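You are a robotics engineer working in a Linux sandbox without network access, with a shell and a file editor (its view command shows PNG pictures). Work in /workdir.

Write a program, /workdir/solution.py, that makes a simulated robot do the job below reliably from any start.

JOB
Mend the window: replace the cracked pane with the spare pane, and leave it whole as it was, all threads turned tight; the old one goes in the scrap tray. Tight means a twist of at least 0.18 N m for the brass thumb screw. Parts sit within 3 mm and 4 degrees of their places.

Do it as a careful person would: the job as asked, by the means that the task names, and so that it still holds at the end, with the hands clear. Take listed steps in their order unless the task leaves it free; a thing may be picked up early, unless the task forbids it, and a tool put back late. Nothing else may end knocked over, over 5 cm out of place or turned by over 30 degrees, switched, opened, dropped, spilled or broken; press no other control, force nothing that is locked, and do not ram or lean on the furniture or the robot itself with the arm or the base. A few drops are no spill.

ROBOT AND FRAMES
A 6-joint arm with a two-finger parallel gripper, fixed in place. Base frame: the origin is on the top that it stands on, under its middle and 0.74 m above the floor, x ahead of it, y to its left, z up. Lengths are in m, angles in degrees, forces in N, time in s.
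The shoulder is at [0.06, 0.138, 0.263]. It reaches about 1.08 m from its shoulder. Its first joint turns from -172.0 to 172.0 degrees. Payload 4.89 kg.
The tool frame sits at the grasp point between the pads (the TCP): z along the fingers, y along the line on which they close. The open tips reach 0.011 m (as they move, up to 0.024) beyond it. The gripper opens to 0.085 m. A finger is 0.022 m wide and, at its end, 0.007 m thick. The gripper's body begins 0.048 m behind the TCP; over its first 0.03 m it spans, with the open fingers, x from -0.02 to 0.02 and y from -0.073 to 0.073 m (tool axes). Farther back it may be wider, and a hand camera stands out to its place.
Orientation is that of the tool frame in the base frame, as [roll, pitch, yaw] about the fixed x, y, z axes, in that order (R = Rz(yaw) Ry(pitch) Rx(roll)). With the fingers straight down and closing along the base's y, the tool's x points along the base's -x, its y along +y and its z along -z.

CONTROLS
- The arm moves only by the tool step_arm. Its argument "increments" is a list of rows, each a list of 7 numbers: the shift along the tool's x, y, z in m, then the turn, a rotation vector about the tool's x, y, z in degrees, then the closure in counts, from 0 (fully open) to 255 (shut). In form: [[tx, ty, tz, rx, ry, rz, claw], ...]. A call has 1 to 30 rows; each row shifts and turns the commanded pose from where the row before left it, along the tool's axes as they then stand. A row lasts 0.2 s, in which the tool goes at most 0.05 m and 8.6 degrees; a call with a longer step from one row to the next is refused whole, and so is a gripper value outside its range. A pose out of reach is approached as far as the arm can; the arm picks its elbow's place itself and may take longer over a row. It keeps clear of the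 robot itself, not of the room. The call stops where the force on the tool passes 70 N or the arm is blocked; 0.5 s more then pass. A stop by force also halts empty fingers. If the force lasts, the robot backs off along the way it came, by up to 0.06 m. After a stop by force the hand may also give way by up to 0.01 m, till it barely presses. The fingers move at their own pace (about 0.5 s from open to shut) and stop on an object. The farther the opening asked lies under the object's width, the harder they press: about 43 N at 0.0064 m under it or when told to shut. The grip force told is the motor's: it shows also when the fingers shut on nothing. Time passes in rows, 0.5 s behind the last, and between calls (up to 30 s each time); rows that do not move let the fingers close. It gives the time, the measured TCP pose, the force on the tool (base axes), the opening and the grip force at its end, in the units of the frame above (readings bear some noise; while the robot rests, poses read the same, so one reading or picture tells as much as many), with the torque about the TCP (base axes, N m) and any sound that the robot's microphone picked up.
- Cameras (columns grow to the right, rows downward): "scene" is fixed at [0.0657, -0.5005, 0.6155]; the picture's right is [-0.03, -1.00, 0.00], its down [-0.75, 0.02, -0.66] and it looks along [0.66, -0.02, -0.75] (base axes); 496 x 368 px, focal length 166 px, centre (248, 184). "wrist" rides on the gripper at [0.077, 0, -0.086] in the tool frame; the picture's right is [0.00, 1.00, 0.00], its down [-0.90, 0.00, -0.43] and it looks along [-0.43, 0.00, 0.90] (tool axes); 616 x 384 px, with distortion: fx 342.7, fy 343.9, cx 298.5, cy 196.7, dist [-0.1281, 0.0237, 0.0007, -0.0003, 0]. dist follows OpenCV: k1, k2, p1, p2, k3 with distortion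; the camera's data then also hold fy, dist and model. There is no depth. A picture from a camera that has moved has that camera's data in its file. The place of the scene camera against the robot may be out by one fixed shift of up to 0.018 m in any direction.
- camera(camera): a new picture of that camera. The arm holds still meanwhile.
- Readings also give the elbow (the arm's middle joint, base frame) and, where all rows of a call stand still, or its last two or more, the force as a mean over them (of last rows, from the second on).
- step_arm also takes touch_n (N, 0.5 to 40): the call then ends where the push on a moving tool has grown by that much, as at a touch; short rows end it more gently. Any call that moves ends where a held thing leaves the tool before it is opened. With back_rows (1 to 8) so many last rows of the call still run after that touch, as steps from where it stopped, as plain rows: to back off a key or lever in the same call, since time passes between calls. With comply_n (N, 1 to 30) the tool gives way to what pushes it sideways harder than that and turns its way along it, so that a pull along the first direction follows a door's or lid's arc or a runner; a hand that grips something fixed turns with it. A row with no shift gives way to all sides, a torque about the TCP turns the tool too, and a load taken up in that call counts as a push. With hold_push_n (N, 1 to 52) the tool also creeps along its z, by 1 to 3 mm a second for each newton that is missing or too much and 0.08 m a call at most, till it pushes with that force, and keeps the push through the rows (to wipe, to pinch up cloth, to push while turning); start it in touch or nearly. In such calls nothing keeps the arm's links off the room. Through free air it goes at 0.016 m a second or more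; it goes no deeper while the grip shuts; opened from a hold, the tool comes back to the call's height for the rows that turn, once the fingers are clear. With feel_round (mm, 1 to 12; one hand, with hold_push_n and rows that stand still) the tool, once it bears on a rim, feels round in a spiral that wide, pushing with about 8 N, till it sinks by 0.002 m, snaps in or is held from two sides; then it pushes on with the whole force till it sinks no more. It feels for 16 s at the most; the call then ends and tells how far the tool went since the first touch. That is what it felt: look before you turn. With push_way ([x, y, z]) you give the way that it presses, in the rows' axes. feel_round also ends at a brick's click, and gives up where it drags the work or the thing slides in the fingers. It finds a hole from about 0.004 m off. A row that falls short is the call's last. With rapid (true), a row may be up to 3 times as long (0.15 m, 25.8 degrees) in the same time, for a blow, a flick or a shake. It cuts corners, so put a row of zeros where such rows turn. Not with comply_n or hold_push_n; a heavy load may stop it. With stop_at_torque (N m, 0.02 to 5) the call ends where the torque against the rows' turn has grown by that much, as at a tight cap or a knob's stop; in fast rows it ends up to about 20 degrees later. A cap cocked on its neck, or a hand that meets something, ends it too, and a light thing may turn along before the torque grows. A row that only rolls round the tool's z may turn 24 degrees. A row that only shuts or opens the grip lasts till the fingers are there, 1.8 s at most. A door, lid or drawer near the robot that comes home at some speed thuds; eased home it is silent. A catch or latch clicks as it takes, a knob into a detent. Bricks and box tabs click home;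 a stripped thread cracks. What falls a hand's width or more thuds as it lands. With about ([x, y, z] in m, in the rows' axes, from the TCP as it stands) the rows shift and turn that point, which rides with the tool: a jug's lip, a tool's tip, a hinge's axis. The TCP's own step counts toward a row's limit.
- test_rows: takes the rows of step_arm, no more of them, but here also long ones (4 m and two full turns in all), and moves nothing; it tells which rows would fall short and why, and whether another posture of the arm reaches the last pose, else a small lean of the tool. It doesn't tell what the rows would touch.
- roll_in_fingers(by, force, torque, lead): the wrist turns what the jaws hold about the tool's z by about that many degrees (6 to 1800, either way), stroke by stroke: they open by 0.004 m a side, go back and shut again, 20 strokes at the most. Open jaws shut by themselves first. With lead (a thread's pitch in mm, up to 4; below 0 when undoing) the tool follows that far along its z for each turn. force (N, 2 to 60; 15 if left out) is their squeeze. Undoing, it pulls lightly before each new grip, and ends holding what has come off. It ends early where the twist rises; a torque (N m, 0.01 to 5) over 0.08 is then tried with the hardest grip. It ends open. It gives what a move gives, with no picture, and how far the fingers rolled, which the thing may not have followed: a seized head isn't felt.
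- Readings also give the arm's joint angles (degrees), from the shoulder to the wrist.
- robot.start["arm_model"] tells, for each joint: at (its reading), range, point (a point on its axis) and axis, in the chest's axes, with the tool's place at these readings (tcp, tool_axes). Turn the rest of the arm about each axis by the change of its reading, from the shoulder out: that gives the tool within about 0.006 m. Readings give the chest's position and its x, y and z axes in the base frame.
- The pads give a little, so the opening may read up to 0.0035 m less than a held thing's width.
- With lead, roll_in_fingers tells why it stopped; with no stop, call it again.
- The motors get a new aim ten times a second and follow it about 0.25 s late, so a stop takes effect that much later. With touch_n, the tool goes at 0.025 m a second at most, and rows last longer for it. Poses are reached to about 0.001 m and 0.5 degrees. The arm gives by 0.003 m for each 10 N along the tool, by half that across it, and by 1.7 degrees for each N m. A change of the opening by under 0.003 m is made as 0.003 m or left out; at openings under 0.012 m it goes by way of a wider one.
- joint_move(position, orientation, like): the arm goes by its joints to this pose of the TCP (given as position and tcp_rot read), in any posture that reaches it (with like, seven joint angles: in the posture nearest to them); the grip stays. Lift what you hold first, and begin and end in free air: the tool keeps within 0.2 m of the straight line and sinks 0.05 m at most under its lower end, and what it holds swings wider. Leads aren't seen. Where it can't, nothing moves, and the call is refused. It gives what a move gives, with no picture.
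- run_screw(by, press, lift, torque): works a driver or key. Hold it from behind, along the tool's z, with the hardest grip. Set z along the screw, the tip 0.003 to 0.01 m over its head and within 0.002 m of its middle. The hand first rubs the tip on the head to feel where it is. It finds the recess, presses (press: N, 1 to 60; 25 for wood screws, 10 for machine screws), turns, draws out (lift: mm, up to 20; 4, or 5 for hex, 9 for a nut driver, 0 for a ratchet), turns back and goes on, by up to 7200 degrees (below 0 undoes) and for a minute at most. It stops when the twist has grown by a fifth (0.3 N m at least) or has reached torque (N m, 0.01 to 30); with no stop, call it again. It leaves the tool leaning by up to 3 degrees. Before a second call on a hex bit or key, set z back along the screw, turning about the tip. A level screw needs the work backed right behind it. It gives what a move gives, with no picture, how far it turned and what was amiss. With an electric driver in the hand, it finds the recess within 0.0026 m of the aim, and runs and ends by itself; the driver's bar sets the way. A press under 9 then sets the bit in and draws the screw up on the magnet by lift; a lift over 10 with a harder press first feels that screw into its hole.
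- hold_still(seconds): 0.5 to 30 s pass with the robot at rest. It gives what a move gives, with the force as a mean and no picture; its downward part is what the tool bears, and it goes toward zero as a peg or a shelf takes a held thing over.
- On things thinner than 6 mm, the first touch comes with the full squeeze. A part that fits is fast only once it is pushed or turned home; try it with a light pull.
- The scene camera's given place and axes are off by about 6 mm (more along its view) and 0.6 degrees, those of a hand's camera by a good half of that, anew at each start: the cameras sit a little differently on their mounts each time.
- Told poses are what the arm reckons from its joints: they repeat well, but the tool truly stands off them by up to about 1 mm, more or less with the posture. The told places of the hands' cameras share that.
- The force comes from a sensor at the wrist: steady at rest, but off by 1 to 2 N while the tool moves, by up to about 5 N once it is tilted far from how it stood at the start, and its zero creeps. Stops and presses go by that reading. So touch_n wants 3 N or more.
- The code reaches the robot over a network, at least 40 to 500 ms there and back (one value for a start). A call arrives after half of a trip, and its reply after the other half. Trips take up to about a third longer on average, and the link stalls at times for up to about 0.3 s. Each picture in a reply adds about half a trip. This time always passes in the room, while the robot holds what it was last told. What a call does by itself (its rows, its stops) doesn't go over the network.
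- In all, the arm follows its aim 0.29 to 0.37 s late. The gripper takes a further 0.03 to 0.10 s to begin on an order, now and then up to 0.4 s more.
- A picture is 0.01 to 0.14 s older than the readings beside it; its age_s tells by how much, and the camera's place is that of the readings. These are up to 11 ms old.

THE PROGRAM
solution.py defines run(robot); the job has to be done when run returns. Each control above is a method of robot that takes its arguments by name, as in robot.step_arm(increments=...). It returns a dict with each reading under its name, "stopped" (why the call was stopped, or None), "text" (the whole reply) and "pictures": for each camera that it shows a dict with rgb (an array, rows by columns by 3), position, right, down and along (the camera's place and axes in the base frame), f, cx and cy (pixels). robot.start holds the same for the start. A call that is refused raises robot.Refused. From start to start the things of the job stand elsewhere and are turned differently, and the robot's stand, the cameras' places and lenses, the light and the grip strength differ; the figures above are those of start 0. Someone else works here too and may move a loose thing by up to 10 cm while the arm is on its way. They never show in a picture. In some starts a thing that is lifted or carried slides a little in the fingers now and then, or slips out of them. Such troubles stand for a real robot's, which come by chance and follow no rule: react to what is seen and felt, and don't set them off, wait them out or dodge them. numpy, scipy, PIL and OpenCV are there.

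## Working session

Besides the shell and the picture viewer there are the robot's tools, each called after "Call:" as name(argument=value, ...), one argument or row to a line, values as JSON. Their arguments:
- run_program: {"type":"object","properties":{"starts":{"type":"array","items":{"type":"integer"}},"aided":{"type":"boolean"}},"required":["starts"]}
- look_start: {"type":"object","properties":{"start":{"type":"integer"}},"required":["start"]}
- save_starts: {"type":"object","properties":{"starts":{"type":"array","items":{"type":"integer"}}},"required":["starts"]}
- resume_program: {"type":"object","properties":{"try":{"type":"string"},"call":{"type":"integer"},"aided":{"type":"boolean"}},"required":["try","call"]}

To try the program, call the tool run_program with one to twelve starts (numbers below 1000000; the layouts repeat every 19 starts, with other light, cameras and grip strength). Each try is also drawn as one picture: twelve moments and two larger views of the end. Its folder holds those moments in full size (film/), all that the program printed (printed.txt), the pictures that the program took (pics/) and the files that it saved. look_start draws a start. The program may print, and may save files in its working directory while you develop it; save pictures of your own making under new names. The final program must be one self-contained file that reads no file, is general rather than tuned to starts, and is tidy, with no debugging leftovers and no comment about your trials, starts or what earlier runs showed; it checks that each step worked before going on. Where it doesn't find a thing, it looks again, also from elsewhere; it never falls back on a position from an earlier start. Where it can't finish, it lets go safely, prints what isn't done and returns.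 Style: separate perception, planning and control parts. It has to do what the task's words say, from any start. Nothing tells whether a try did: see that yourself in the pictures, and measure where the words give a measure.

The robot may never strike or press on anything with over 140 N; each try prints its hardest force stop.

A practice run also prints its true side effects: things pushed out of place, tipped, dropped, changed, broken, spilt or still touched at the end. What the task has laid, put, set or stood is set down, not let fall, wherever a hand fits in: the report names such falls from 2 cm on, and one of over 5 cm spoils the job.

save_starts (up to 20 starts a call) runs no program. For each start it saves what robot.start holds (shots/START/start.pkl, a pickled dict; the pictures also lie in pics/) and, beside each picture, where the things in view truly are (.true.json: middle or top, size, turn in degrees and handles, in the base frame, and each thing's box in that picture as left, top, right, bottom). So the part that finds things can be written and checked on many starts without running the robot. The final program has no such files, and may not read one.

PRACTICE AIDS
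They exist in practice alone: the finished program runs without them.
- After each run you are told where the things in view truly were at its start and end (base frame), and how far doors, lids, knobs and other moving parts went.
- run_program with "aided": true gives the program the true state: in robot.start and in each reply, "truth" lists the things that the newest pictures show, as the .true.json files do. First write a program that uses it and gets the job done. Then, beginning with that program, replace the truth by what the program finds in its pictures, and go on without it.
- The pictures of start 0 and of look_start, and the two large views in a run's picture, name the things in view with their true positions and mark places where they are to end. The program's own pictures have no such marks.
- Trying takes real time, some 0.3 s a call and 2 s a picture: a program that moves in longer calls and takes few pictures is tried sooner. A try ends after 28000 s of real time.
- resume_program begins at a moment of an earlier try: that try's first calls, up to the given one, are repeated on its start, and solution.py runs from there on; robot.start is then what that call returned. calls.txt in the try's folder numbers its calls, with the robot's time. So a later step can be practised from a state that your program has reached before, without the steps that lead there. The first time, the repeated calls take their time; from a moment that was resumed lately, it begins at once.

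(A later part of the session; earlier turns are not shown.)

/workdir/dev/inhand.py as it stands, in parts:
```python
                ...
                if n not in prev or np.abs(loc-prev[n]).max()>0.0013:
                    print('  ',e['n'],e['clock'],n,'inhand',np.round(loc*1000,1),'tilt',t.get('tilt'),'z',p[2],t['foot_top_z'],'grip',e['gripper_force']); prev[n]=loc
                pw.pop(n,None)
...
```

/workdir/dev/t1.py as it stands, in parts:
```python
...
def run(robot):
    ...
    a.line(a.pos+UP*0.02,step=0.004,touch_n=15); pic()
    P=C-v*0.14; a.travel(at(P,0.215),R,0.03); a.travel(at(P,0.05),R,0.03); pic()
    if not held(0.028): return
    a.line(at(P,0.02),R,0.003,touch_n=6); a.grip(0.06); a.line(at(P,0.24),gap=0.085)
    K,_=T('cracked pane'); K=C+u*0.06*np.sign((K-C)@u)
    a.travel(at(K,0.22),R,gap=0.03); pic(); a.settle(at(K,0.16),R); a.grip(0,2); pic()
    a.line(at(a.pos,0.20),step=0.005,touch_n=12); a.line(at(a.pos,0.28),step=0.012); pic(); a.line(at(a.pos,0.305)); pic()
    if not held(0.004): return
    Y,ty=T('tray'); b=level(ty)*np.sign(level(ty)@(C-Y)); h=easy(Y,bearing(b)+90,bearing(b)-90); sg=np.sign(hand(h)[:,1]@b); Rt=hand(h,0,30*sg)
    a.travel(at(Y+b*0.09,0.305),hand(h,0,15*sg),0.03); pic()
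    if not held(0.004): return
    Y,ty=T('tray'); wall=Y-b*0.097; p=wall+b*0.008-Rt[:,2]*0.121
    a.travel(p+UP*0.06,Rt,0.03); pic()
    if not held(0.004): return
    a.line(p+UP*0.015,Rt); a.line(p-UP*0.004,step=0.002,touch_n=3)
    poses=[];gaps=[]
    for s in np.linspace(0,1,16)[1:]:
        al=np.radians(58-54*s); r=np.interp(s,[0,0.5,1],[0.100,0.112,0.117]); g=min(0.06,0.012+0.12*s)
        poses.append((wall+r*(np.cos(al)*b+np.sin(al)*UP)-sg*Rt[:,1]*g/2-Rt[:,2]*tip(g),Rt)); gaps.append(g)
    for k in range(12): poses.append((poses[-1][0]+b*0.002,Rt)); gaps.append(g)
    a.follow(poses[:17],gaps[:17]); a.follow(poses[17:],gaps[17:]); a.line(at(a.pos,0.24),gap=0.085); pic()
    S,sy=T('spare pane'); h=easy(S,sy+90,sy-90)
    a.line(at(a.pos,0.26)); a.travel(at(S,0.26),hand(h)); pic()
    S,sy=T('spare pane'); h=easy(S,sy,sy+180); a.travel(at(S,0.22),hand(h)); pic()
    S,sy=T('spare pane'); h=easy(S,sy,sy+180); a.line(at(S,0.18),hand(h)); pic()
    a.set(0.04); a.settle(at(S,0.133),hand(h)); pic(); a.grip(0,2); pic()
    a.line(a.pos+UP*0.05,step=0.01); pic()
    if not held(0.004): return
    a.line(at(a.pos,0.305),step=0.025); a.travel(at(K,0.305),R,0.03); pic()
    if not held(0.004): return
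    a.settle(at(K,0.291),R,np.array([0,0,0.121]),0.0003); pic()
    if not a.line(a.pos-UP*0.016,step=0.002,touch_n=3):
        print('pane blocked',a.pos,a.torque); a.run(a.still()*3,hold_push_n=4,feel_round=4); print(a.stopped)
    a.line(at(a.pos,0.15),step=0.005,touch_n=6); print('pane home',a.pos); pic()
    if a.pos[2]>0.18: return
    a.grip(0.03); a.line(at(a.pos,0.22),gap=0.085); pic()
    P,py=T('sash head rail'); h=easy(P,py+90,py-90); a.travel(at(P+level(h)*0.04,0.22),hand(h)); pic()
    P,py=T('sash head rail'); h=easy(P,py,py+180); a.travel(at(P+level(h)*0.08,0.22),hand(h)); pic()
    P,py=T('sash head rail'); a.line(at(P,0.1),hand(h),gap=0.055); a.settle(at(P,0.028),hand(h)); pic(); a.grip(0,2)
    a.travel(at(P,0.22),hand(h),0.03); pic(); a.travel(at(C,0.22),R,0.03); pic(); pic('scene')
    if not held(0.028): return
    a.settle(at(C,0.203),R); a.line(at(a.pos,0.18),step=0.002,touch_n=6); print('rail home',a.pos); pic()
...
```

View /workdir/pics/s.png

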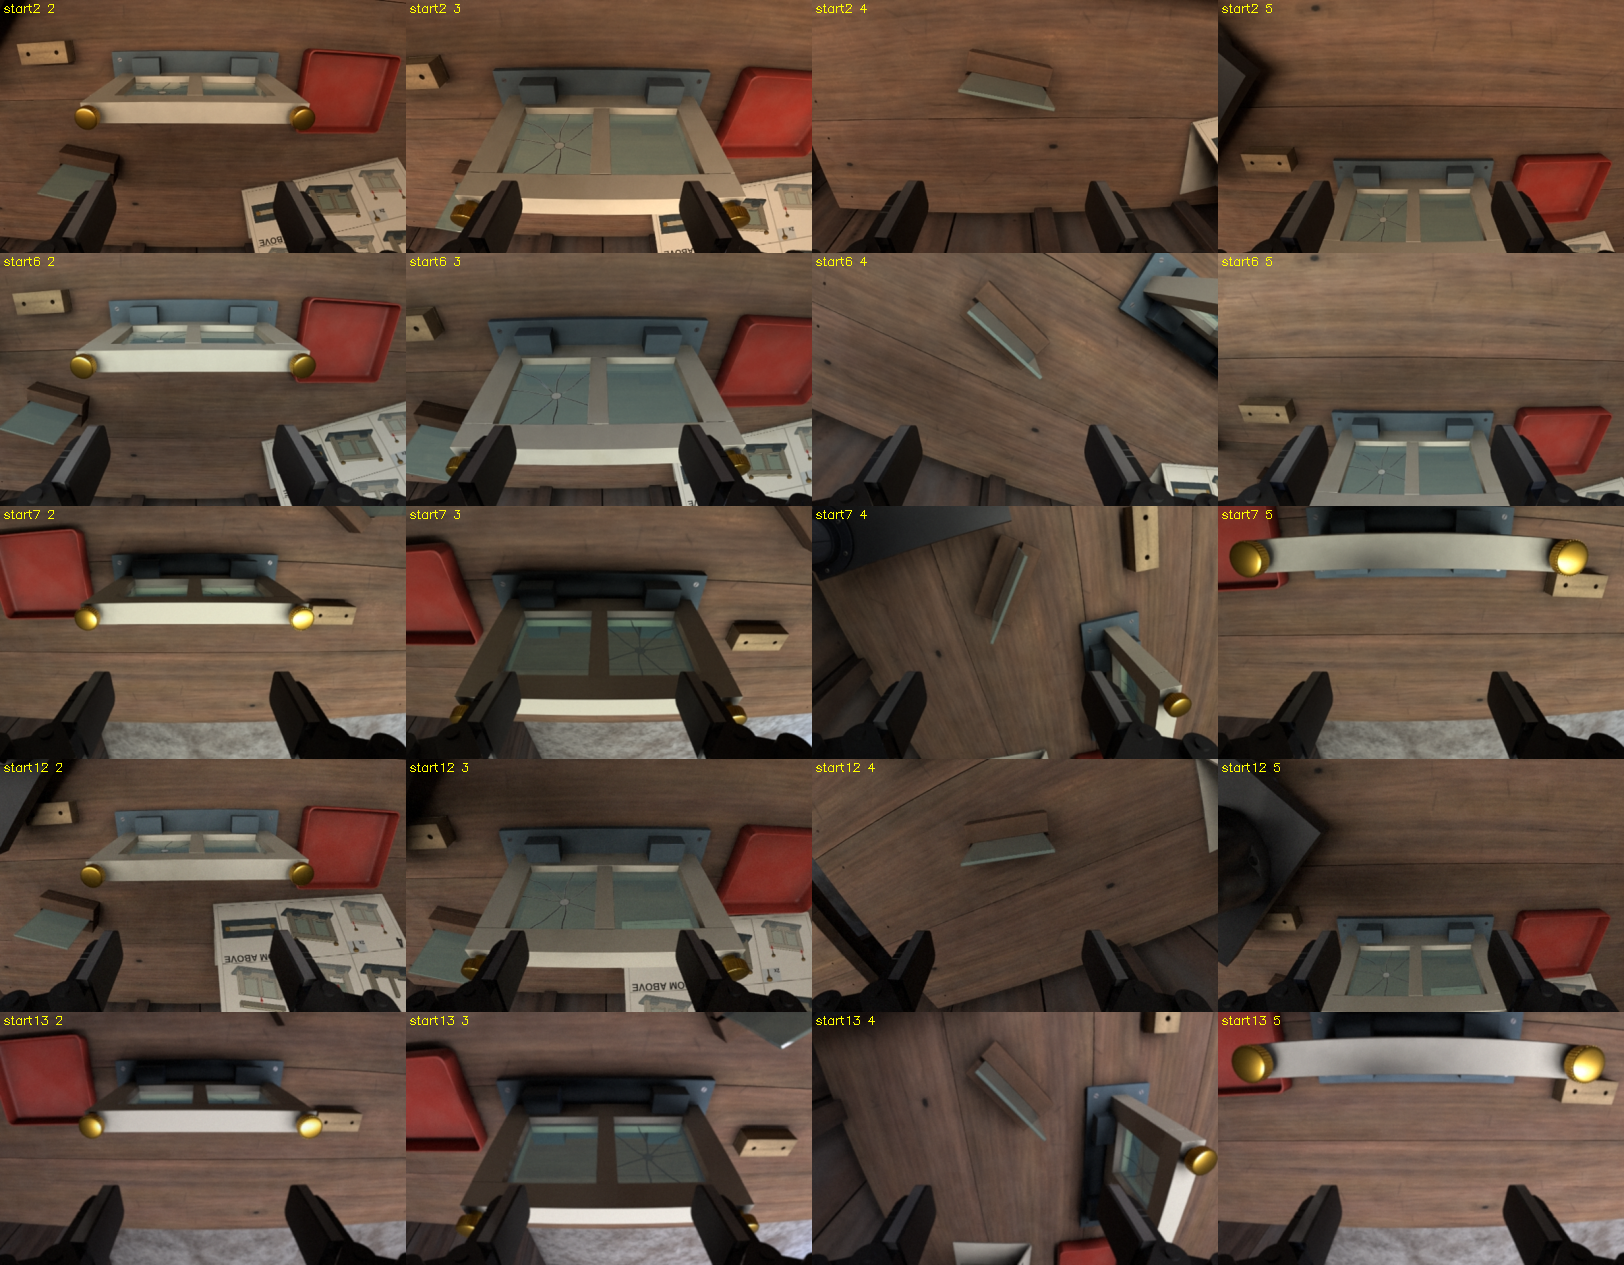

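```bash
cd /workdir; sed -i 's/Rt=hand(h,0,30\*sg)/Rt=hand(h,0,15*sg)/; s/al=np.radians(58-54\*s); r=np.interp(s,\[0,0.5,1\],\[0.100,0.112,0.117\])/al=np.radians(70-66*s); r=np.interp(s,[0,0.5,1],[0.098,0.110,0.117])/; s/a.line(at(a.pos,0.15),step=0.005,touch_n=6); print/a.line(at(a.pos,0.15),R,step=0.005,touch_n=8); print/' dev/t1.py; cat dev/t1.py dev/log.py > solution.py
```

```text
(no output)
```

Call:
run_program(
  starts=[15,16,17,18,19,20,21,25,26,28,29,31],
  aided=true,
)

```text
start 15: the program ran to its end; ended at 350 s after 151 calls; force stops 0; side effects: none; picture: runs/012_start15/film.png
truly, at the start (base frame, m): glass pane middle [0.34, -0.58, 0.103], turned 90.0 degrees; spare pane middle [0.27, -0.237, 0.076], turned 108.0 degrees; sash head rail middle [0.34, -0.52, 0.177], turned 90.0 degrees; brass thumb screw middle [0.34, -0.649, 0.185], turned 90.0 degrees; brass thumb screw middle [0.34, -0.391, 0.185], turned 90.0 degrees; cracked pane middle [0.34, -0.46, 0.103], turned 90.0 degrees; tray top [0.32, -0.83, 0.004], turned 90.0 degrees; screw block middle [0.4, -0.23, 0.016], turned 90.0 degrees
truly, at the end (base frame, m): glass pane middle [0.34, -0.58, 0.103], turned 90.0 degrees; spare pane middle [0.34, -0.46, 0.103], turned 90.0 degrees; sash head rail middle [0.34, -0.52, 0.177], turned 90.0 degrees; brass thumb screw middle [0.34, -0.649, 0.19], turned 169.0 degrees; brass thumb screw middle [0.34, -0.391, 0.19], turned 170.0 degrees; cracked pane middle [0.321, -0.864, 0.006], turned -180.0 degrees; tray top [0.32, -0.832, 0.004], turned 90.0 degrees; pane holder middle [0.271, -0.237, 0.02], turned 108.0 degrees; screw block middle [0.4, -0.23, 0.016], turned 90.0 degrees
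pane home [ 0.3397 -0.4603  0.1599]
rail home [ 0.3398 -0.5206  0.1898]

start 16: the program ran to its end; ended at 317 s after 152 calls; force stops 0; side effects: none; picture: runs/012_start16/film.png
truly, at the start (base frame, m): glass pane middle [0.29, -0.63, 0.103], turned 90.0 degrees; spare pane middle [0.185, -0.288, 0.076], turned 73.0 degrees; sash head rail middle [0.29, -0.57, 0.177], turned 90.0 degrees; brass thumb screw middle [0.29, -0.699, 0.184], turned 90.0 degrees; brass thumb screw middle [0.29, -0.441, 0.184], turned 90.0 degrees; cracked pane middle [0.29, -0.51, 0.103], turned 90.0 degrees; tray top [0.27, -0.88, 0.004], turned 90.0 degrees; window sash leaflet middle [-0.029, -0.856, 0.133], turned 77.0 degrees
truly, at the end (base frame, m): glass pane middle [0.29, -0.63, 0.103], turned 90.0 degrees; spare pane middle [0.29, -0.509, 0.103], turned 90.0 degrees; sash head rail middle [0.29, -0.57, 0.177], turned 90.0 degrees; brass thumb screw middle [0.29, -0.699, 0.19], turned 173.0 degrees; brass thumb screw middle [0.29, -0.441, 0.19], turned 169.0 degrees; cracked pane middle [0.269, -0.914, 0.006], turned 180.0 degrees; tray top [0.27, -0.881, 0.004], turned 90.0 degrees; pane holder middle [0.185, -0.288, 0.02], turned 73.0 degrees; screw block middle [0.35, -0.28, 0.016], turned 90.0 degrees
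pane home [ 0.2898 -0.5094  0.1599]
rail home [ 0.2903 -0.5695  0.1905]

start 17: the program crashed; ended at 207 s after 87 calls; force stops 0; side effects: rg cracked is still touched; picture: runs/012_start17/film.png
truly, at the start (base frame, m): glass pane middle [0.29, -0.63, 0.103], turned 90.0 degrees; spare pane middle [0.269, -0.24, 0.076], turned 104.0 degrees; sash head rail middle [0.29, -0.57, 0.177], turned 90.0 degrees; brass thumb screw middle [0.29, -0.699, 0.184], turned 90.0 degrees; brass thumb screw middle [0.29, -0.441, 0.184], turned 90.0 degrees; cracked pane middle [0.29, -0.51, 0.103], turned 90.0 degrees; tray top [0.27, -0.88, 0.004], turned 90.0 degrees
truly, at the end (base frame, m): glass pane middle [0.29, -0.63, 0.103], turned 90.0 degrees; spare pane middle [0.269, -0.24, 0.076], turned 104.0 degrees; sash head rail middle [0.431, -0.57, 0.015], turned 90.0 degrees; brass thumb screw middle [0.43, -0.699, 0.029], turned 170.0 degrees; brass thumb screw middle [0.43, -0.441, 0.029], turned 169.0 degrees; cracked pane middle [0.29, -0.51, 0.249], turned 90.0 degrees; screw block middle [0.35, -0.28, 0.016], turned 90.0 degrees; pane holder middle [0.268, -0.24, 0.02], turned 104.0 degrees
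Traceback (most recent call last):
  File "solution.py", line 161, in run
    _run(r)
    ~~~~^^^
  File "solution.py", line 100, in run
    Y,ty=T('tray'); b=level(ty)*np.sign(level(ty)@(C-Y)); h=easy(Y,bearing(b)+90,bearing(b)-90); sg=np.sign(hand(h)[:,1]@b); Rt=hand(h,0,15*sg)
         ~^^^^^^^^
  File "solution.py", line 63, in T
    t=[t for t in robot.truth if t['name']==name][0]; return np.array(t.get('centre',t.get('top'))),t['yaw']
      ~~~~~~~~~~~~~~~~~~~~~~~~~~~~~~~~~~~~~~~~~~~^^^
IndexError: list index out of range

start 18: the program ran to its end; ended at 307 s after 153 calls; force stops 0; side effects: none; picture: runs/012_start18/film.png
truly, at the start (base frame, m): glass pane middle [0.29, -0.63, 0.103], turned 90.0 degrees; spare pane middle [0.202, -0.306, 0.076], turned 112.0 degrees; sash head rail middle [0.29, -0.57, 0.177], turned 90.0 degrees; brass thumb screw middle [0.29, -0.699, 0.184], turned 90.0 degrees; brass thumb screw middle [0.29, -0.441, 0.184], turned 90.0 degrees; cracked pane middle [0.29, -0.51, 0.103], turned 90.0 degrees; tray top [0.27, -0.88, 0.004], turned 90.0 degrees; window sash leaflet middle [-0.043, -0.825, 0.133], turned 73.0 degrees
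truly, at the end (base frame, m): glass pane middle [0.29, -0.63, 0.103], turned 90.0 degrees; spare pane middle [0.29, -0.51, 0.103], turned 90.0 degrees; sash head rail middle [0.29, -0.57, 0.177], turned 90.0 degrees; brass thumb screw middle [0.29, -0.699, 0.19], turned 174.0 degrees; brass thumb screw middle [0.29, -0.441, 0.19], turned 169.0 degrees; cracked pane middle [0.27, -0.914, 0.006], turned -180.0 degrees; tray top [0.27, -0.881, 0.004], turned 90.0 degrees; pane holder middle [0.202, -0.305, 0.02], turned 112.0 degrees; screw block middle [0.35, -0.28, 0.016], turned 90.0 degrees
pane home [ 0.2902 -0.51    0.1603]
rail home [ 0.2903 -0.5697  0.1913]

start 19: the program crashed; ended at 217 s after 80 calls; force stops 0; side effects: none; picture: runs/012_start19/film.png
truly, at the start (base frame, m): glass pane middle [0.34, -0.58, 0.103], turned 90.0 degrees; spare pane middle [0.315, -0.188, 0.076], turned 100.0 degrees; sash head rail middle [0.34, -0.52, 0.177], turned 90.0 degrees; brass thumb screw middle [0.34, -0.649, 0.185], turned 90.0 degrees; brass thumb screw middle [0.34, -0.391, 0.185], turned 90.0 degrees; cracked pane middle [0.34, -0.46, 0.103], turned 90.0 degrees; tray top [0.32, -0.83, 0.004], turned 90.0 degrees
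truly, at the end (base frame, m): glass pane middle [0.34, -0.58, 0.103], turned 90.0 degrees; sash head rail middle [0.48, -0.52, 0.015], turned 90.0 degrees; brass thumb screw middle [0.479, -0.649, 0.029], turned 168.0 degrees; brass thumb screw middle [0.481, -0.391, 0.029], turned 167.0 degrees; cracked pane middle [0.34, -0.46, 0.103], turned 90.0 degrees; tray top [0.32, -0.83, 0.004], turned 90.0 degrees; screw block middle [0.4, -0.23, 0.016], turned 90.0 degrees; scrap tray middle [0.32, -0.83, 0.018], turned 90.0 degrees
Traceback (most recent call last):
  File "solution.py", line 161, in run
    _run(r)
    ~~~~^^^
  File "solution.py", line 96, in run
    K,_=T('cracked pane'); K=C+u*0.06*np.sign((K-C)@u)
        ~^^^^^^^^^^^^^^^^
  File "solution.py", line 63, in T
    t=[t for t in robot.truth if t['name']==name][0]; return np.array(t.get('centre',t.get('top'))),t['yaw']
      ~~~~~~~~~~~~~~~~~~~~~~~~~~~~~~~~~~~~~~~~~~~^^^
IndexError: list index out of range

start 20: the program ran to its end; ended at 318 s after 144 calls; force stops 0; side effects: none; picture: runs/012_start20/film.png
truly, at the start (base frame, m): glass pane middle [0.19, -0.63, 0.103], turned 90.0 degrees; spare pane middle [0.143, -0.318, 0.076], turned 81.0 degrees; sash head rail middle [0.19, -0.57, 0.177], turned 90.0 degrees; brass thumb screw middle [0.19, -0.699, 0.185], turned 90.0 degrees; brass thumb screw middle [0.19, -0.441, 0.185], turned 90.0 degrees; cracked pane middle [0.19, -0.51, 0.103], turned 90.0 degrees; tray top [0.17, -0.88, 0.004], turned 90.0 degrees; window sash leaflet middle [-0.186, -0.926, 0.133], turned 87.0 degrees
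truly, at the end (base frame, m): glass pane middle [0.19, -0.63, 0.103], turned 90.0 degrees; spare pane middle [0.19, -0.51, 0.103], turned 90.0 degrees; sash head rail middle [0.19, -0.571, 0.177], turned 90.0 degrees; brass thumb screw middle [0.19, -0.699, 0.19], turned 170.0 degrees; brass thumb screw middle [0.19, -0.441, 0.19], turned 156.0 degrees; cracked pane middle [0.17, -0.914, 0.006], turned 0.0 degrees; tray top [0.17, -0.882, 0.004], turned 90.0 degrees; pane holder middle [0.142, -0.318, 0.02], turned 81.0 degrees; screw block middle [0.25, -0.28, 0.016], turned 90.0 degrees
pane home [ 0.1899 -0.5098  0.1657]
rail home [ 0.1898 -0.5703  0.1908]

start 21: the program ran to its end; ended at 208 s after 92 calls; force stops 0; side effects: none; picture: runs/012_start21/film.png
truly, at the start (base frame, m): glass pane middle [0.523, 0.156, 0.103], turned -135.0 degrees; spare pane middle [0.443, -0.2, 0.076], turned -147.0 degrees; sash head rail middle [0.481, 0.113, 0.177], turned -135.0 degrees; brass thumb screw middle [0.572, 0.204, 0.185], turned -135.0 degrees; brass thumb screw middle [0.39, 0.022, 0.185], turned -135.0 degrees; cracked pane middle [0.438, 0.071, 0.103], turned -135.0 degrees; tray top [0.714, 0.318, 0.004], turned -135.0 degrees; pane holder middle [0.444, -0.202, 0.02], turned -147.0 degrees
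truly, at the end (base frame, m): glass pane middle [0.523, 0.156, 0.103], turned -135.0 degrees; spare pane middle [0.443, -0.2, 0.076], turned -147.0 degrees; sash head rail middle [0.382, 0.212, 0.015], turned -135.0 degrees; brass thumb screw middle [0.473, 0.303, 0.029], turned -56.0 degrees; brass thumb screw middle [0.291, 0.12, 0.029], turned -57.0 degrees; cracked pane middle [0.438, 0.071, 0.103], turned -135.0 degrees; tray top [0.714, 0.318, 0.004], turned -135.0 degrees; screw block middle [0.233, -0.049, 0.016], turned -135.0 degrees; pane holder middle [0.444, -0.202, 0.02], turned -147.0 degrees
LOST 0.0 None

start 25: the program ran to its end; ended at 329 s after 140 calls; force stops 0; side effects: none; picture: runs/012_start25/film.png
truly, at the start (base frame, m): glass pane middle [0.11, 0.63, 0.103], turned -90.0 degrees; spare pane middle [0.274, 0.258, 0.076], turned -107.0 degrees; sash head rail middle [0.11, 0.57, 0.177], turned -90.0 degrees; brass thumb screw middle [0.11, 0.699, 0.185], turned -90.0 degrees; brass thumb screw middle [0.11, 0.441, 0.185], turned -90.0 degrees; cracked pane middle [0.11, 0.51, 0.103], turned -90.0 degrees; tray top [0.13, 0.88, 0.004], turned -90.0 degrees
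truly, at the end (base frame, m): glass pane middle [0.11, 0.63, 0.103], turned -90.0 degrees; spare pane middle [0.11, 0.51, 0.103], turned -90.0 degrees; sash head rail middle [0.11, 0.571, 0.177], turned -90.0 degrees; brass thumb screw middle [0.11, 0.699, 0.19], turned -14.0 degrees; brass thumb screw middle [0.11, 0.441, 0.19], turned -13.0 degrees; cracked pane middle [0.13, 0.914, 0.006], turned -180.0 degrees; tray top [0.131, 0.882, 0.004], turned -90.0 degrees; screw block middle [0.05, 0.28, 0.016], turned -90.0 degrees
pane home [0.1106 0.5101 0.1601]
rail home [0.1103 0.5705 0.191 ]

start 26: the program ran to its end; ended at 280 s after 124 calls; force stops 0; side effects: rg pane1 is still touched; picture: runs/012_start26/film.png
truly, at the start (base frame, m): glass pane middle [0.289, -0.629, 0.103], turned 90.0 degrees; spare pane middle [0.122, -0.3, 0.076], turned 55.0 degrees; sash head rail middle [0.289, -0.569, 0.177], turned 90.0 degrees; brass thumb screw middle [0.289, -0.698, 0.184], turned 90.0 degrees; brass thumb screw middle [0.289, -0.44, 0.184], turned 90.0 degrees; cracked pane middle [0.289, -0.509, 0.103], turned 90.0 degrees; tray top [0.269, -0.879, 0.004], turned 90.0 degrees
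truly, at the end (base frame, m): glass pane middle [0.289, -0.629, 0.103], turned 90.0 degrees; spare pane middle [0.29, -0.51, 0.189], turned 90.0 degrees; sash head rail middle [0.429, -0.57, 0.015], turned 90.0 degrees; brass thumb screw middle [0.428, -0.698, 0.029], turned 171.0 degrees; brass thumb screw middle [0.428, -0.441, 0.029], turned 170.0 degrees; cracked pane middle [0.268, -0.913, 0.006], turned 180.0 degrees; tray top [0.269, -0.881, 0.004], turned 90.0 degrees; screw block middle [0.349, -0.279, 0.016], turned 90.0 degrees; scrap tray middle [0.269, -0.881, 0.017], turned 90.0 degrees
pane blocked [ 0.2891 -0.5088  0.2828] [ 0.02 -0.1   0.02]
stopped in row 3: it sank and bears again, or is held from two sides; the commanded pose is now the measured one
pane home [ 0.2915 -0.5106  0.2455]

start 28: the program ran to its end; ended at 308 s after 149 calls; force stops 0; side effects: none; picture: runs/012_start28/film.png
truly, at the start (base frame, m): glass pane middle [0.288, -0.63, 0.103], turned 90.0 degrees; spare pane middle [0.101, -0.343, 0.076], turned 98.0 degrees; sash head rail middle [0.288, -0.57, 0.177], turned 90.0 degrees; brass thumb screw middle [0.288, -0.699, 0.184], turned 90.0 degrees; brass thumb screw middle [0.288, -0.441, 0.184], turned 90.0 degrees; cracked pane middle [0.288, -0.51, 0.103], turned 90.0 degrees; tray top [0.268, -0.88, 0.004], turned 90.0 degrees
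truly, at the end (base frame, m): glass pane middle [0.288, -0.63, 0.103], turned 90.0 degrees; spare pane middle [0.288, -0.509, 0.103], turned 90.0 degrees; sash head rail middle [0.289, -0.569, 0.177], turned 90.0 degrees; brass thumb screw middle [0.288, -0.699, 0.19], turned 167.0 degrees; brass thumb screw middle [0.288, -0.441, 0.19], turned 167.0 degrees; cracked pane middle [0.267, -0.914, 0.006], turned 180.0 degrees; tray top [0.268, -0.882, 0.004], turned 90.0 degrees; pane holder middle [0.1, -0.343, 0.02], turned 97.0 degrees; window sash leaflet middle [0.013, -0.814, 0.133], turned 82.0 degrees; screw block middle [0.348, -0.28, 0.016], turned 90.0 degrees
pane home [ 0.2887 -0.5093  0.1599]
rail home [ 0.289  -0.5694  0.1901]

start 29: the program ran to its end; ended at 355 s after 151 calls; force stops 0; side effects: none; picture: runs/012_start29/film.png
truly, at the start (base frame, m): glass pane middle [0.24, -0.58, 0.103], turned 90.0 degrees; spare pane middle [0.143, -0.31, 0.076], turned 94.0 degrees; sash head rail middle [0.24, -0.52, 0.177], turned 90.0 degrees; brass thumb screw middle [0.24, -0.649, 0.185], turned 90.0 degrees; brass thumb screw middle [0.24, -0.391, 0.185], turned 90.0 degrees; cracked pane middle [0.24, -0.46, 0.103], turned 90.0 degrees; tray top [0.22, -0.83, 0.004], turned 90.0 degrees; screw block middle [0.3, -0.23, 0.016], turned 90.0 degrees
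truly, at the end (base frame, m): glass pane middle [0.24, -0.58, 0.103], turned 90.0 degrees; spare pane middle [0.24, -0.46, 0.103], turned 90.0 degrees; sash head rail middle [0.24, -0.52, 0.177], turned 90.0 degrees; brass thumb screw middle [0.24, -0.649, 0.19], turned 169.0 degrees; brass thumb screw middle [0.24, -0.391, 0.19], turned 165.0 degrees; cracked pane middle [0.218, -0.864, 0.006], turned 180.0 degrees; tray top [0.22, -0.832, 0.004], turned 90.0 degrees; pane holder middle [0.142, -0.31, 0.02], turned 94.0 degrees; screw block middle [0.3, -0.23, 0.016], turned 90.0 degrees
pane home [ 0.2401 -0.4604  0.1598]
rail home [ 0.2401 -0.5205  0.1907]

start 31: the program ran to its end; ended at 344 s after 152 calls; force stops 0; side effects: none; picture: runs/012_start31/film.png
truly, at the start (base frame, m): glass pane middle [0.453, 0.085, 0.103], turned -135.0 degrees; spare pane middle [0.312, -0.285, 0.076], turned -150.0 degrees; sash head rail middle [0.41, 0.042, 0.177], turned -135.0 degrees; brass thumb screw middle [0.501, 0.134, 0.185], turned -135.0 degrees; brass thumb screw middle [0.319, -0.049, 0.185], turned -135.0 degrees; cracked pane middle [0.368, 0.0, 0.103], turned -135.0 degrees; tray top [0.643, 0.247, 0.004], turned -135.0 degrees; window sash leaflet middle [0.757, 0.05, 0.133], turned -132.0 degrees
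truly, at the end (base frame, m): glass pane middle [0.453, 0.085, 0.103], turned -135.0 degrees; spare pane middle [0.368, 0.0, 0.103], turned 45.0 degrees; sash head rail middle [0.41, 0.042, 0.177], turned -135.0 degrees; brass thumb screw middle [0.501, 0.134, 0.19], turned -55.0 degrees; brass thumb screw middle [0.319, -0.049, 0.19], turned -58.0 degrees; cracked pane middle [0.668, 0.272, 0.006], turned 135.0 degrees; tray top [0.645, 0.249, 0.004], turned -135.0 degrees; screw block middle [0.163, -0.12, 0.016], turned -135.0 degrees; window sash leaflet middle [0.757, 0.05, 0.133], turned -132.0 degrees
pane home [ 0.367  -0.0004  0.1601]
rail home [0.4101 0.0428 0.1895]
```

```bash
cd /workdir; sed -i "s/^                    print('  ',e\['n'\],e\['clock'\],n,'inhand'/                    (n in prev) and print('  ',e['n'],e['clock'],n,'was',np.round(prev[n]*1000,1),'inhand'/" dev/inhand.py; python3 dev/inhand.py runs/012*
```

```text
== runs/012_start15
   114 285.9 MOVED pane holder [ 0.268 -0.238  0.02 ] [ 0.271 -0.237  0.02 ] 108.0 0 tcp [ 0.2704 -0.2372  0.1329]
== runs/012_start16
== runs/012_start17
== runs/012_start18
== runs/012_start19
== runs/012_start20
   114 270.0 spare pane was [ 0.3  0.1 56.6] inhand [ 0.6  0.6 62.4] tilt 1 z 0.3044 [0.177, 0.307] grip 35.5
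== runs/012_start21
   84 ['stopped in row 8: the held thing left the tool; the commanded pose is now the measured one']
== runs/012_start25
== runs/012_start26
   88 221.7 cracked pane was [ 0.5 -0.4 56.8] inhand [ 0.3  0.2 62. ] tilt 15 z 0.3059 [0.183, 0.309] grip 40.6
   122 ['the tool went since the first touch: [0.0026, -0.0017, -0.0335]', 'stopped in row 3: it sank and bears again, or is held from two sides; the commanded pose is now the measured one']
== runs/012_start28
   89 217.8 cracked pane was [-1.1 -1.  56.5] inhand [-0.1  0.4 56.4] tilt 15 z 0.1807 [0.063, 0.189] grip 30.1
== runs/012_start29
== runs/012_start31
```

```bash
cd /workdir; ls; ls dev runs | head -80; cat dev/t1.py
```

```text
dev
pics
runs
shots
solution.py
start0
survey.py
dev:
base.py
data.py
inhand.py
log.py
sheet.py
t1.py
x1.py
x2.py
x3.py
x4.py
x5.py
x6.py
x7.py

runs:
002_start1
003_start0
004_start0
005_start0
006_start0
007_start0
008_start0
009_start0
010_start1
010_start2
011_start10
011_start11
011_start12
011_start13
011_start14
011_start3
011_start4
011_start5
011_start6
011_start7
011_start8
011_start9
012_start15
012_start16
012_start17
012_start18
012_start19
012_start20
012_start21
012_start25
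012_start26
012_start28
012_start29
012_start31
import numpy as np, cv2
from scipy.spatial.transform import Rotation
UP=np.array([0,0,1.])
def unit(v): return v/np.linalg.norm(v)
def wrap(a): return (a+180)%360-180
def level(h): return np.array([np.cos(np.radians(h)),np.sin(np.radians(h)),0])
def bearing(v): return np.degrees(np.arctan2(v[1],v[0]))
def turn(axis,a): return Rotation.from_rotvec(np.radians(a)*np.asarray(axis,float)).as_matrix()
def hand(h,pitch=0,lean=0): return turn(UP,h)@np.diag([1.,-1,-1])@turn([0,1,0],pitch)@turn([1,0,0],lean)
def at(p,z): return np.array([p[0],p[1],z])
def tip(g): return 0.024-0.057*(1-np.sqrt(1-(g/0.114-0.11)**2))
AX=np.array([0.06,0,0])
def swing(p):
    d=p-AX; r=np.hypot(*d[:2]); return bearing(d)-np.degrees(np.arcsin(min(1,0.135/r)))
def twist(p,h): return wrap(swing(p)-h+180)
def easy(p,*hs): return min(hs,key=lambda h:abs(twist(p,h)))
def ease(n): return (1-np.cos(np.pi*np.arange(1,n+1)/n))/2
def arc(p0,R0,p1,R1,speed):
    a0,a1=bearing(p0-AX),bearing(p1-AX); r0,r1=np.hypot(*(p0-AX)[:2]),np.hypot(*(p1-AX)[:2])
    loc=lambda p,R: Rotation.from_matrix(hand(swing(p)+180).T@R).as_rotvec()
    v0,v1=loc(p0,R0),loc(p1,R1)
    def pose(s):
        p=at(AX+level(a0+s*(a1-a0))*(r0+s*(r1-r0)),p0[2]+s*(p1[2]-p0[2]))
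        return p,hand(swing(p)+180)@Rotation.from_rotvec(v0+s*(v1-v0)).as_matrix()
    P=[pose(s) for s in np.linspace(0,1,11)]
    need=max(max(np.linalg.norm(b[0]-a[0])/speed,np.degrees(Rotation.from_matrix(a[1].T@b[1]).magnitude())/8) for a,b in zip(P,P[1:]))
    return [pose(s) for s in ease(max(1,int(np.ceil(need*15.8))))]
class Arm:
    def __init__(s,robot): s.robot=robot; s.claw=0; s.read(robot.start)
    def read(s,d):
        s.pos=np.array(d['position']); s.rot=Rotation.from_euler('xyz',d['tcp_rot'],degrees=True).as_matrix()
        s.force=np.array(d.get('mean force',d['force'])); s.torque=np.array(d['ft_torque']); s.gap=d['finger_gap']; s.q=np.array(d['joint angles']); s.stopped=d['stopped']
    def run(s,rows,**k):
        for i in range(0,len(rows),30):
            s.read(s.robot.step_arm(increments=[[float(x) for x in r] for r in rows[i:i+30]],**k))
            if s.stopped: return False
        return True
    def set(s,g):
        if g is not None: s.claw=int(np.clip(round(255*(1-g/0.0852)),0,255))
        return s.claw
    def follow(s,poses,gaps=None,**k):
        rows=[];p,R=s.pos,s.rot
        for i,(p1,R1) in enumerate(poses):
            rows.append([*(R.T@(p1-p)),*Rotation.from_matrix(R.T@R1).as_rotvec(degrees=True),s.set(None if gaps is None else gaps[i])]); p,R=p1,R1
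        return s.run(rows,**k)
    def travel(s,p,R,speed=0.047,gap=None):
        s.set(gap); return s.follow(arc(s.pos,s.rot,p,R,speed))
    def line(s,p,R=None,step=0.03,gap=None,**k):
        s.set(gap); rv=np.zeros(3) if R is None else Rotation.from_matrix(s.rot.T@R).as_rotvec()
        n=int(max(1,np.ceil(np.linalg.norm(p-s.pos)/step),np.ceil(np.degrees(np.linalg.norm(rv))/8)))
        return s.follow([(s.pos+(p-s.pos)*k/n,s.rot@Rotation.from_rotvec(rv*k/n).as_matrix()) for k in range(1,n+1)],**k)
    def settle(s,p,R,off=np.zeros(3),tol=0.0004,n=6):
        for k in range(n):
            s.line(p,R,0.02)
            if np.abs(s.pos+s.rot@off-p-R@off)[:2].max()<tol: break
    def grip(s,g,n=1): s.run([[0]*6+[s.set(g)]]*n)
    def still(s,g=None): return [[0]*6+[s.set(g)]]
    def rolls(s,deg,dz=0,rate=24):
        n=int(np.ceil(abs(deg)/rate)); return [[0,0,dz/n,0,0,deg/n,s.claw]]*n
def run(robot):
    a=Arm(robot)
    def T(name):
        t=[t for t in robot.truth if t['name']==name][0]; return np.array(t.get('centre',t.get('top'))),t['yaw']
    pic=lambda c='wrist': robot.camera(camera=c)
    def held(w):
        if abs(a.gap-w)>0.003:
            print('LOST',a.gap,a.stopped); pic(); pic('scene'); a.line(at(a.pos,0.33),gap=0.085); pic(); return False
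        return True
    C,yaw=T('sash head rail'); C=at(C,0); u=level(yaw); v=level(yaw+90); H=easy(C,yaw,yaw+180)
    h=easy(C,yaw+90,yaw-90)
    a.travel(at(C+level(h)*0.02,0.37),hand(h),gap=0.085); pic()
    a.travel(at(C+level(h)*0.10,0.25),hand(h,-15)); pic()
    S,sy=T('spare pane'); h=swing(S)+180
    a.line(at(a.pos,0.3)); a.travel(at(S,0.3),hand(h)); pic()
    P=C-v*0.14; h=easy(P,yaw+90,yaw-90); a.travel(at(P+level(h)*0.08,0.3),hand(h)); pic()
    screws=[]
    for sg in (1,-1):
        p=C+sg*0.129*u
        for tw in ((-90,0,90) if sg>0 else (90,)):
            a.travel(at(p,0.26),hand(swing(p)+180-tw),gap=0.085); pic()
        R=hand(swing(p)+180-160); a.travel(at(p,0.26),R); pic(); a.set(0.045); a.settle(at(p,0.221),R,n=2)
        a.grip(0); p0=a.pos; a.run(a.rolls(-180,-0.0005)); p1=a.pos; screws.append((p0+p1)/2)
        a.run(a.rolls(-140,-0.0004))
        for k in range(10):
            a.run(([[0,0,0.0025,0,0,0,a.claw]]+a.still() if k>=4 else [])+a.still(0.038)+a.rolls(320)); z=a.pos[2]; f=a.force[2]
            a.run(a.still(0.024)+a.rolls(-320,-0.0009)+([[0,0,-0.0025,0,0,0,a.claw]]+a.still()*2 if k>=3 else []))
            pass
            if k>=3 and a.force[2]-f>-3 and a.pos[2]-z>0.0015: break
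        a.line(a.pos-UP*0.006,step=0.001,touch_n=3); a.grip(0.05); a.line(at(a.pos,0.26))
    C=at((screws[0]+screws[1])/2,0); yaw=bearing(screws[0]-screws[1]); u=level(yaw); v=level(yaw+90); H=easy(C,yaw,yaw+180); R=hand(H)
    a.travel(at(C,0.26),R,gap=0.055); a.settle(at(C,0.190),R); a.grip(0,2); pic()
    a.line(a.pos+UP*0.02,step=0.004,touch_n=15); pic()
    P=C-v*0.14; a.travel(at(P,0.215),R,0.03); a.travel(at(P,0.05),R,0.03); pic()
    if not held(0.028): return
    a.line(at(P,0.02),R,0.003,touch_n=6); a.grip(0.06); a.line(at(P,0.24),gap=0.085)
    K,_=T('cracked pane'); K=C+u*0.06*np.sign((K-C)@u)
    a.travel(at(K,0.22),R,gap=0.03); pic(); a.settle(at(K,0.16),R); a.grip(0,2); pic()
    a.line(at(a.pos,0.20),step=0.005,touch_n=12); a.line(at(a.pos,0.28),step=0.012); pic(); a.line(at(a.pos,0.305)); pic()
    if not held(0.004): return
    Y,ty=T('tray'); b=level(ty)*np.sign(level(ty)@(C-Y)); h=easy(Y,bearing(b)+90,bearing(b)-90); sg=np.sign(hand(h)[:,1]@b); Rt=hand(h,0,15*sg)
    a.travel(at(Y+b*0.09,0.305),hand(h,0,15*sg),0.03); pic()
    if not held(0.004): return
    Y,ty=T('tray'); wall=Y-b*0.097; p=wall+b*0.008-Rt[:,2]*0.121
    a.travel(p+UP*0.06,Rt,0.03); pic()
    if not held(0.004): return
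    a.line(p+UP*0.015,Rt); a.line(p-UP*0.004,step=0.002,touch_n=3)
    poses=[];gaps=[]
    for s in np.linspace(0,1,16)[1:]:
        al=np.radians(70-66*s); r=np.interp(s,[0,0.5,1],[0.098,0.110,0.117]); g=min(0.06,0.012+0.12*s)
        poses.append((wall+r*(np.cos(al)*b+np.sin(al)*UP)-sg*Rt[:,1]*g/2-Rt[:,2]*tip(g),Rt)); gaps.append(g)
    for k in range(12): poses.append((poses[-1][0]+b*0.002,Rt)); gaps.append(g)
    a.follow(poses[:17],gaps[:17]); a.follow(poses[17:],gaps[17:]); a.line(at(a.pos,0.24),gap=0.085); pic()
    S,sy=T('spare pane'); h=easy(S,sy+90,sy-90)
    a.line(at(a.pos,0.26)); a.travel(at(S,0.26),hand(h)); pic()
    S,sy=T('spare pane'); h=easy(S,sy,sy+180); a.travel(at(S,0.22),hand(h)); pic()
    S,sy=T('spare pane'); h=easy(S,sy,sy+180); a.line(at(S,0.18),hand(h)); pic()
    a.set(0.04); a.settle(at(S,0.133),hand(h)); pic(); a.grip(0,2); pic()
    a.line(a.pos+UP*0.05,step=0.01); pic()
    if not held(0.004): return
    a.line(at(a.pos,0.305),step=0.025); a.travel(at(K,0.305),R,0.03); pic()
    if not held(0.004): return
    a.settle(at(K,0.291),R,np.array([0,0,0.121]),0.0003); pic()
    if not a.line(a.pos-UP*0.016,step=0.002,touch_n=3):
        print('pane blocked',a.pos,a.torque); a.run(a.still()*3,hold_push_n=4,feel_round=4); print(a.stopped)
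    a.line(at(a.pos,0.15),R,step=0.005,touch_n=8); print('pane home',a.pos); pic()
    if a.pos[2]>0.18: return
    a.grip(0.03); a.line(at(a.pos,0.22),gap=0.085); pic()
    P,py=T('sash head rail'); h=easy(P,py+90,py-90); a.travel(at(P+level(h)*0.04,0.22),hand(h)); pic()
    P,py=T('sash head rail'); h=easy(P,py,py+180); a.travel(at(P+level(h)*0.08,0.22),hand(h)); pic()
    P,py=T('sash head rail'); a.line(at(P,0.1),hand(h),gap=0.055); a.settle(at(P,0.028),hand(h)); pic(); a.grip(0,2)
    a.travel(at(P,0.22),hand(h),0.03); pic(); a.travel(at(C,0.22),R,0.03); pic(); pic('scene')
    if not held(0.028): return
    a.settle(at(C,0.203),R); a.line(at(a.pos,0.18),step=0.002,touch_n=6); print('rail home',a.pos); pic()
    a.grip(0.055); a.line(at(a.pos,0.27),gap=0.085); h=easy(C,yaw+90,yaw-90); a.travel(at(C+level(h)*0.02,0.34),hand(h)); pic()
```

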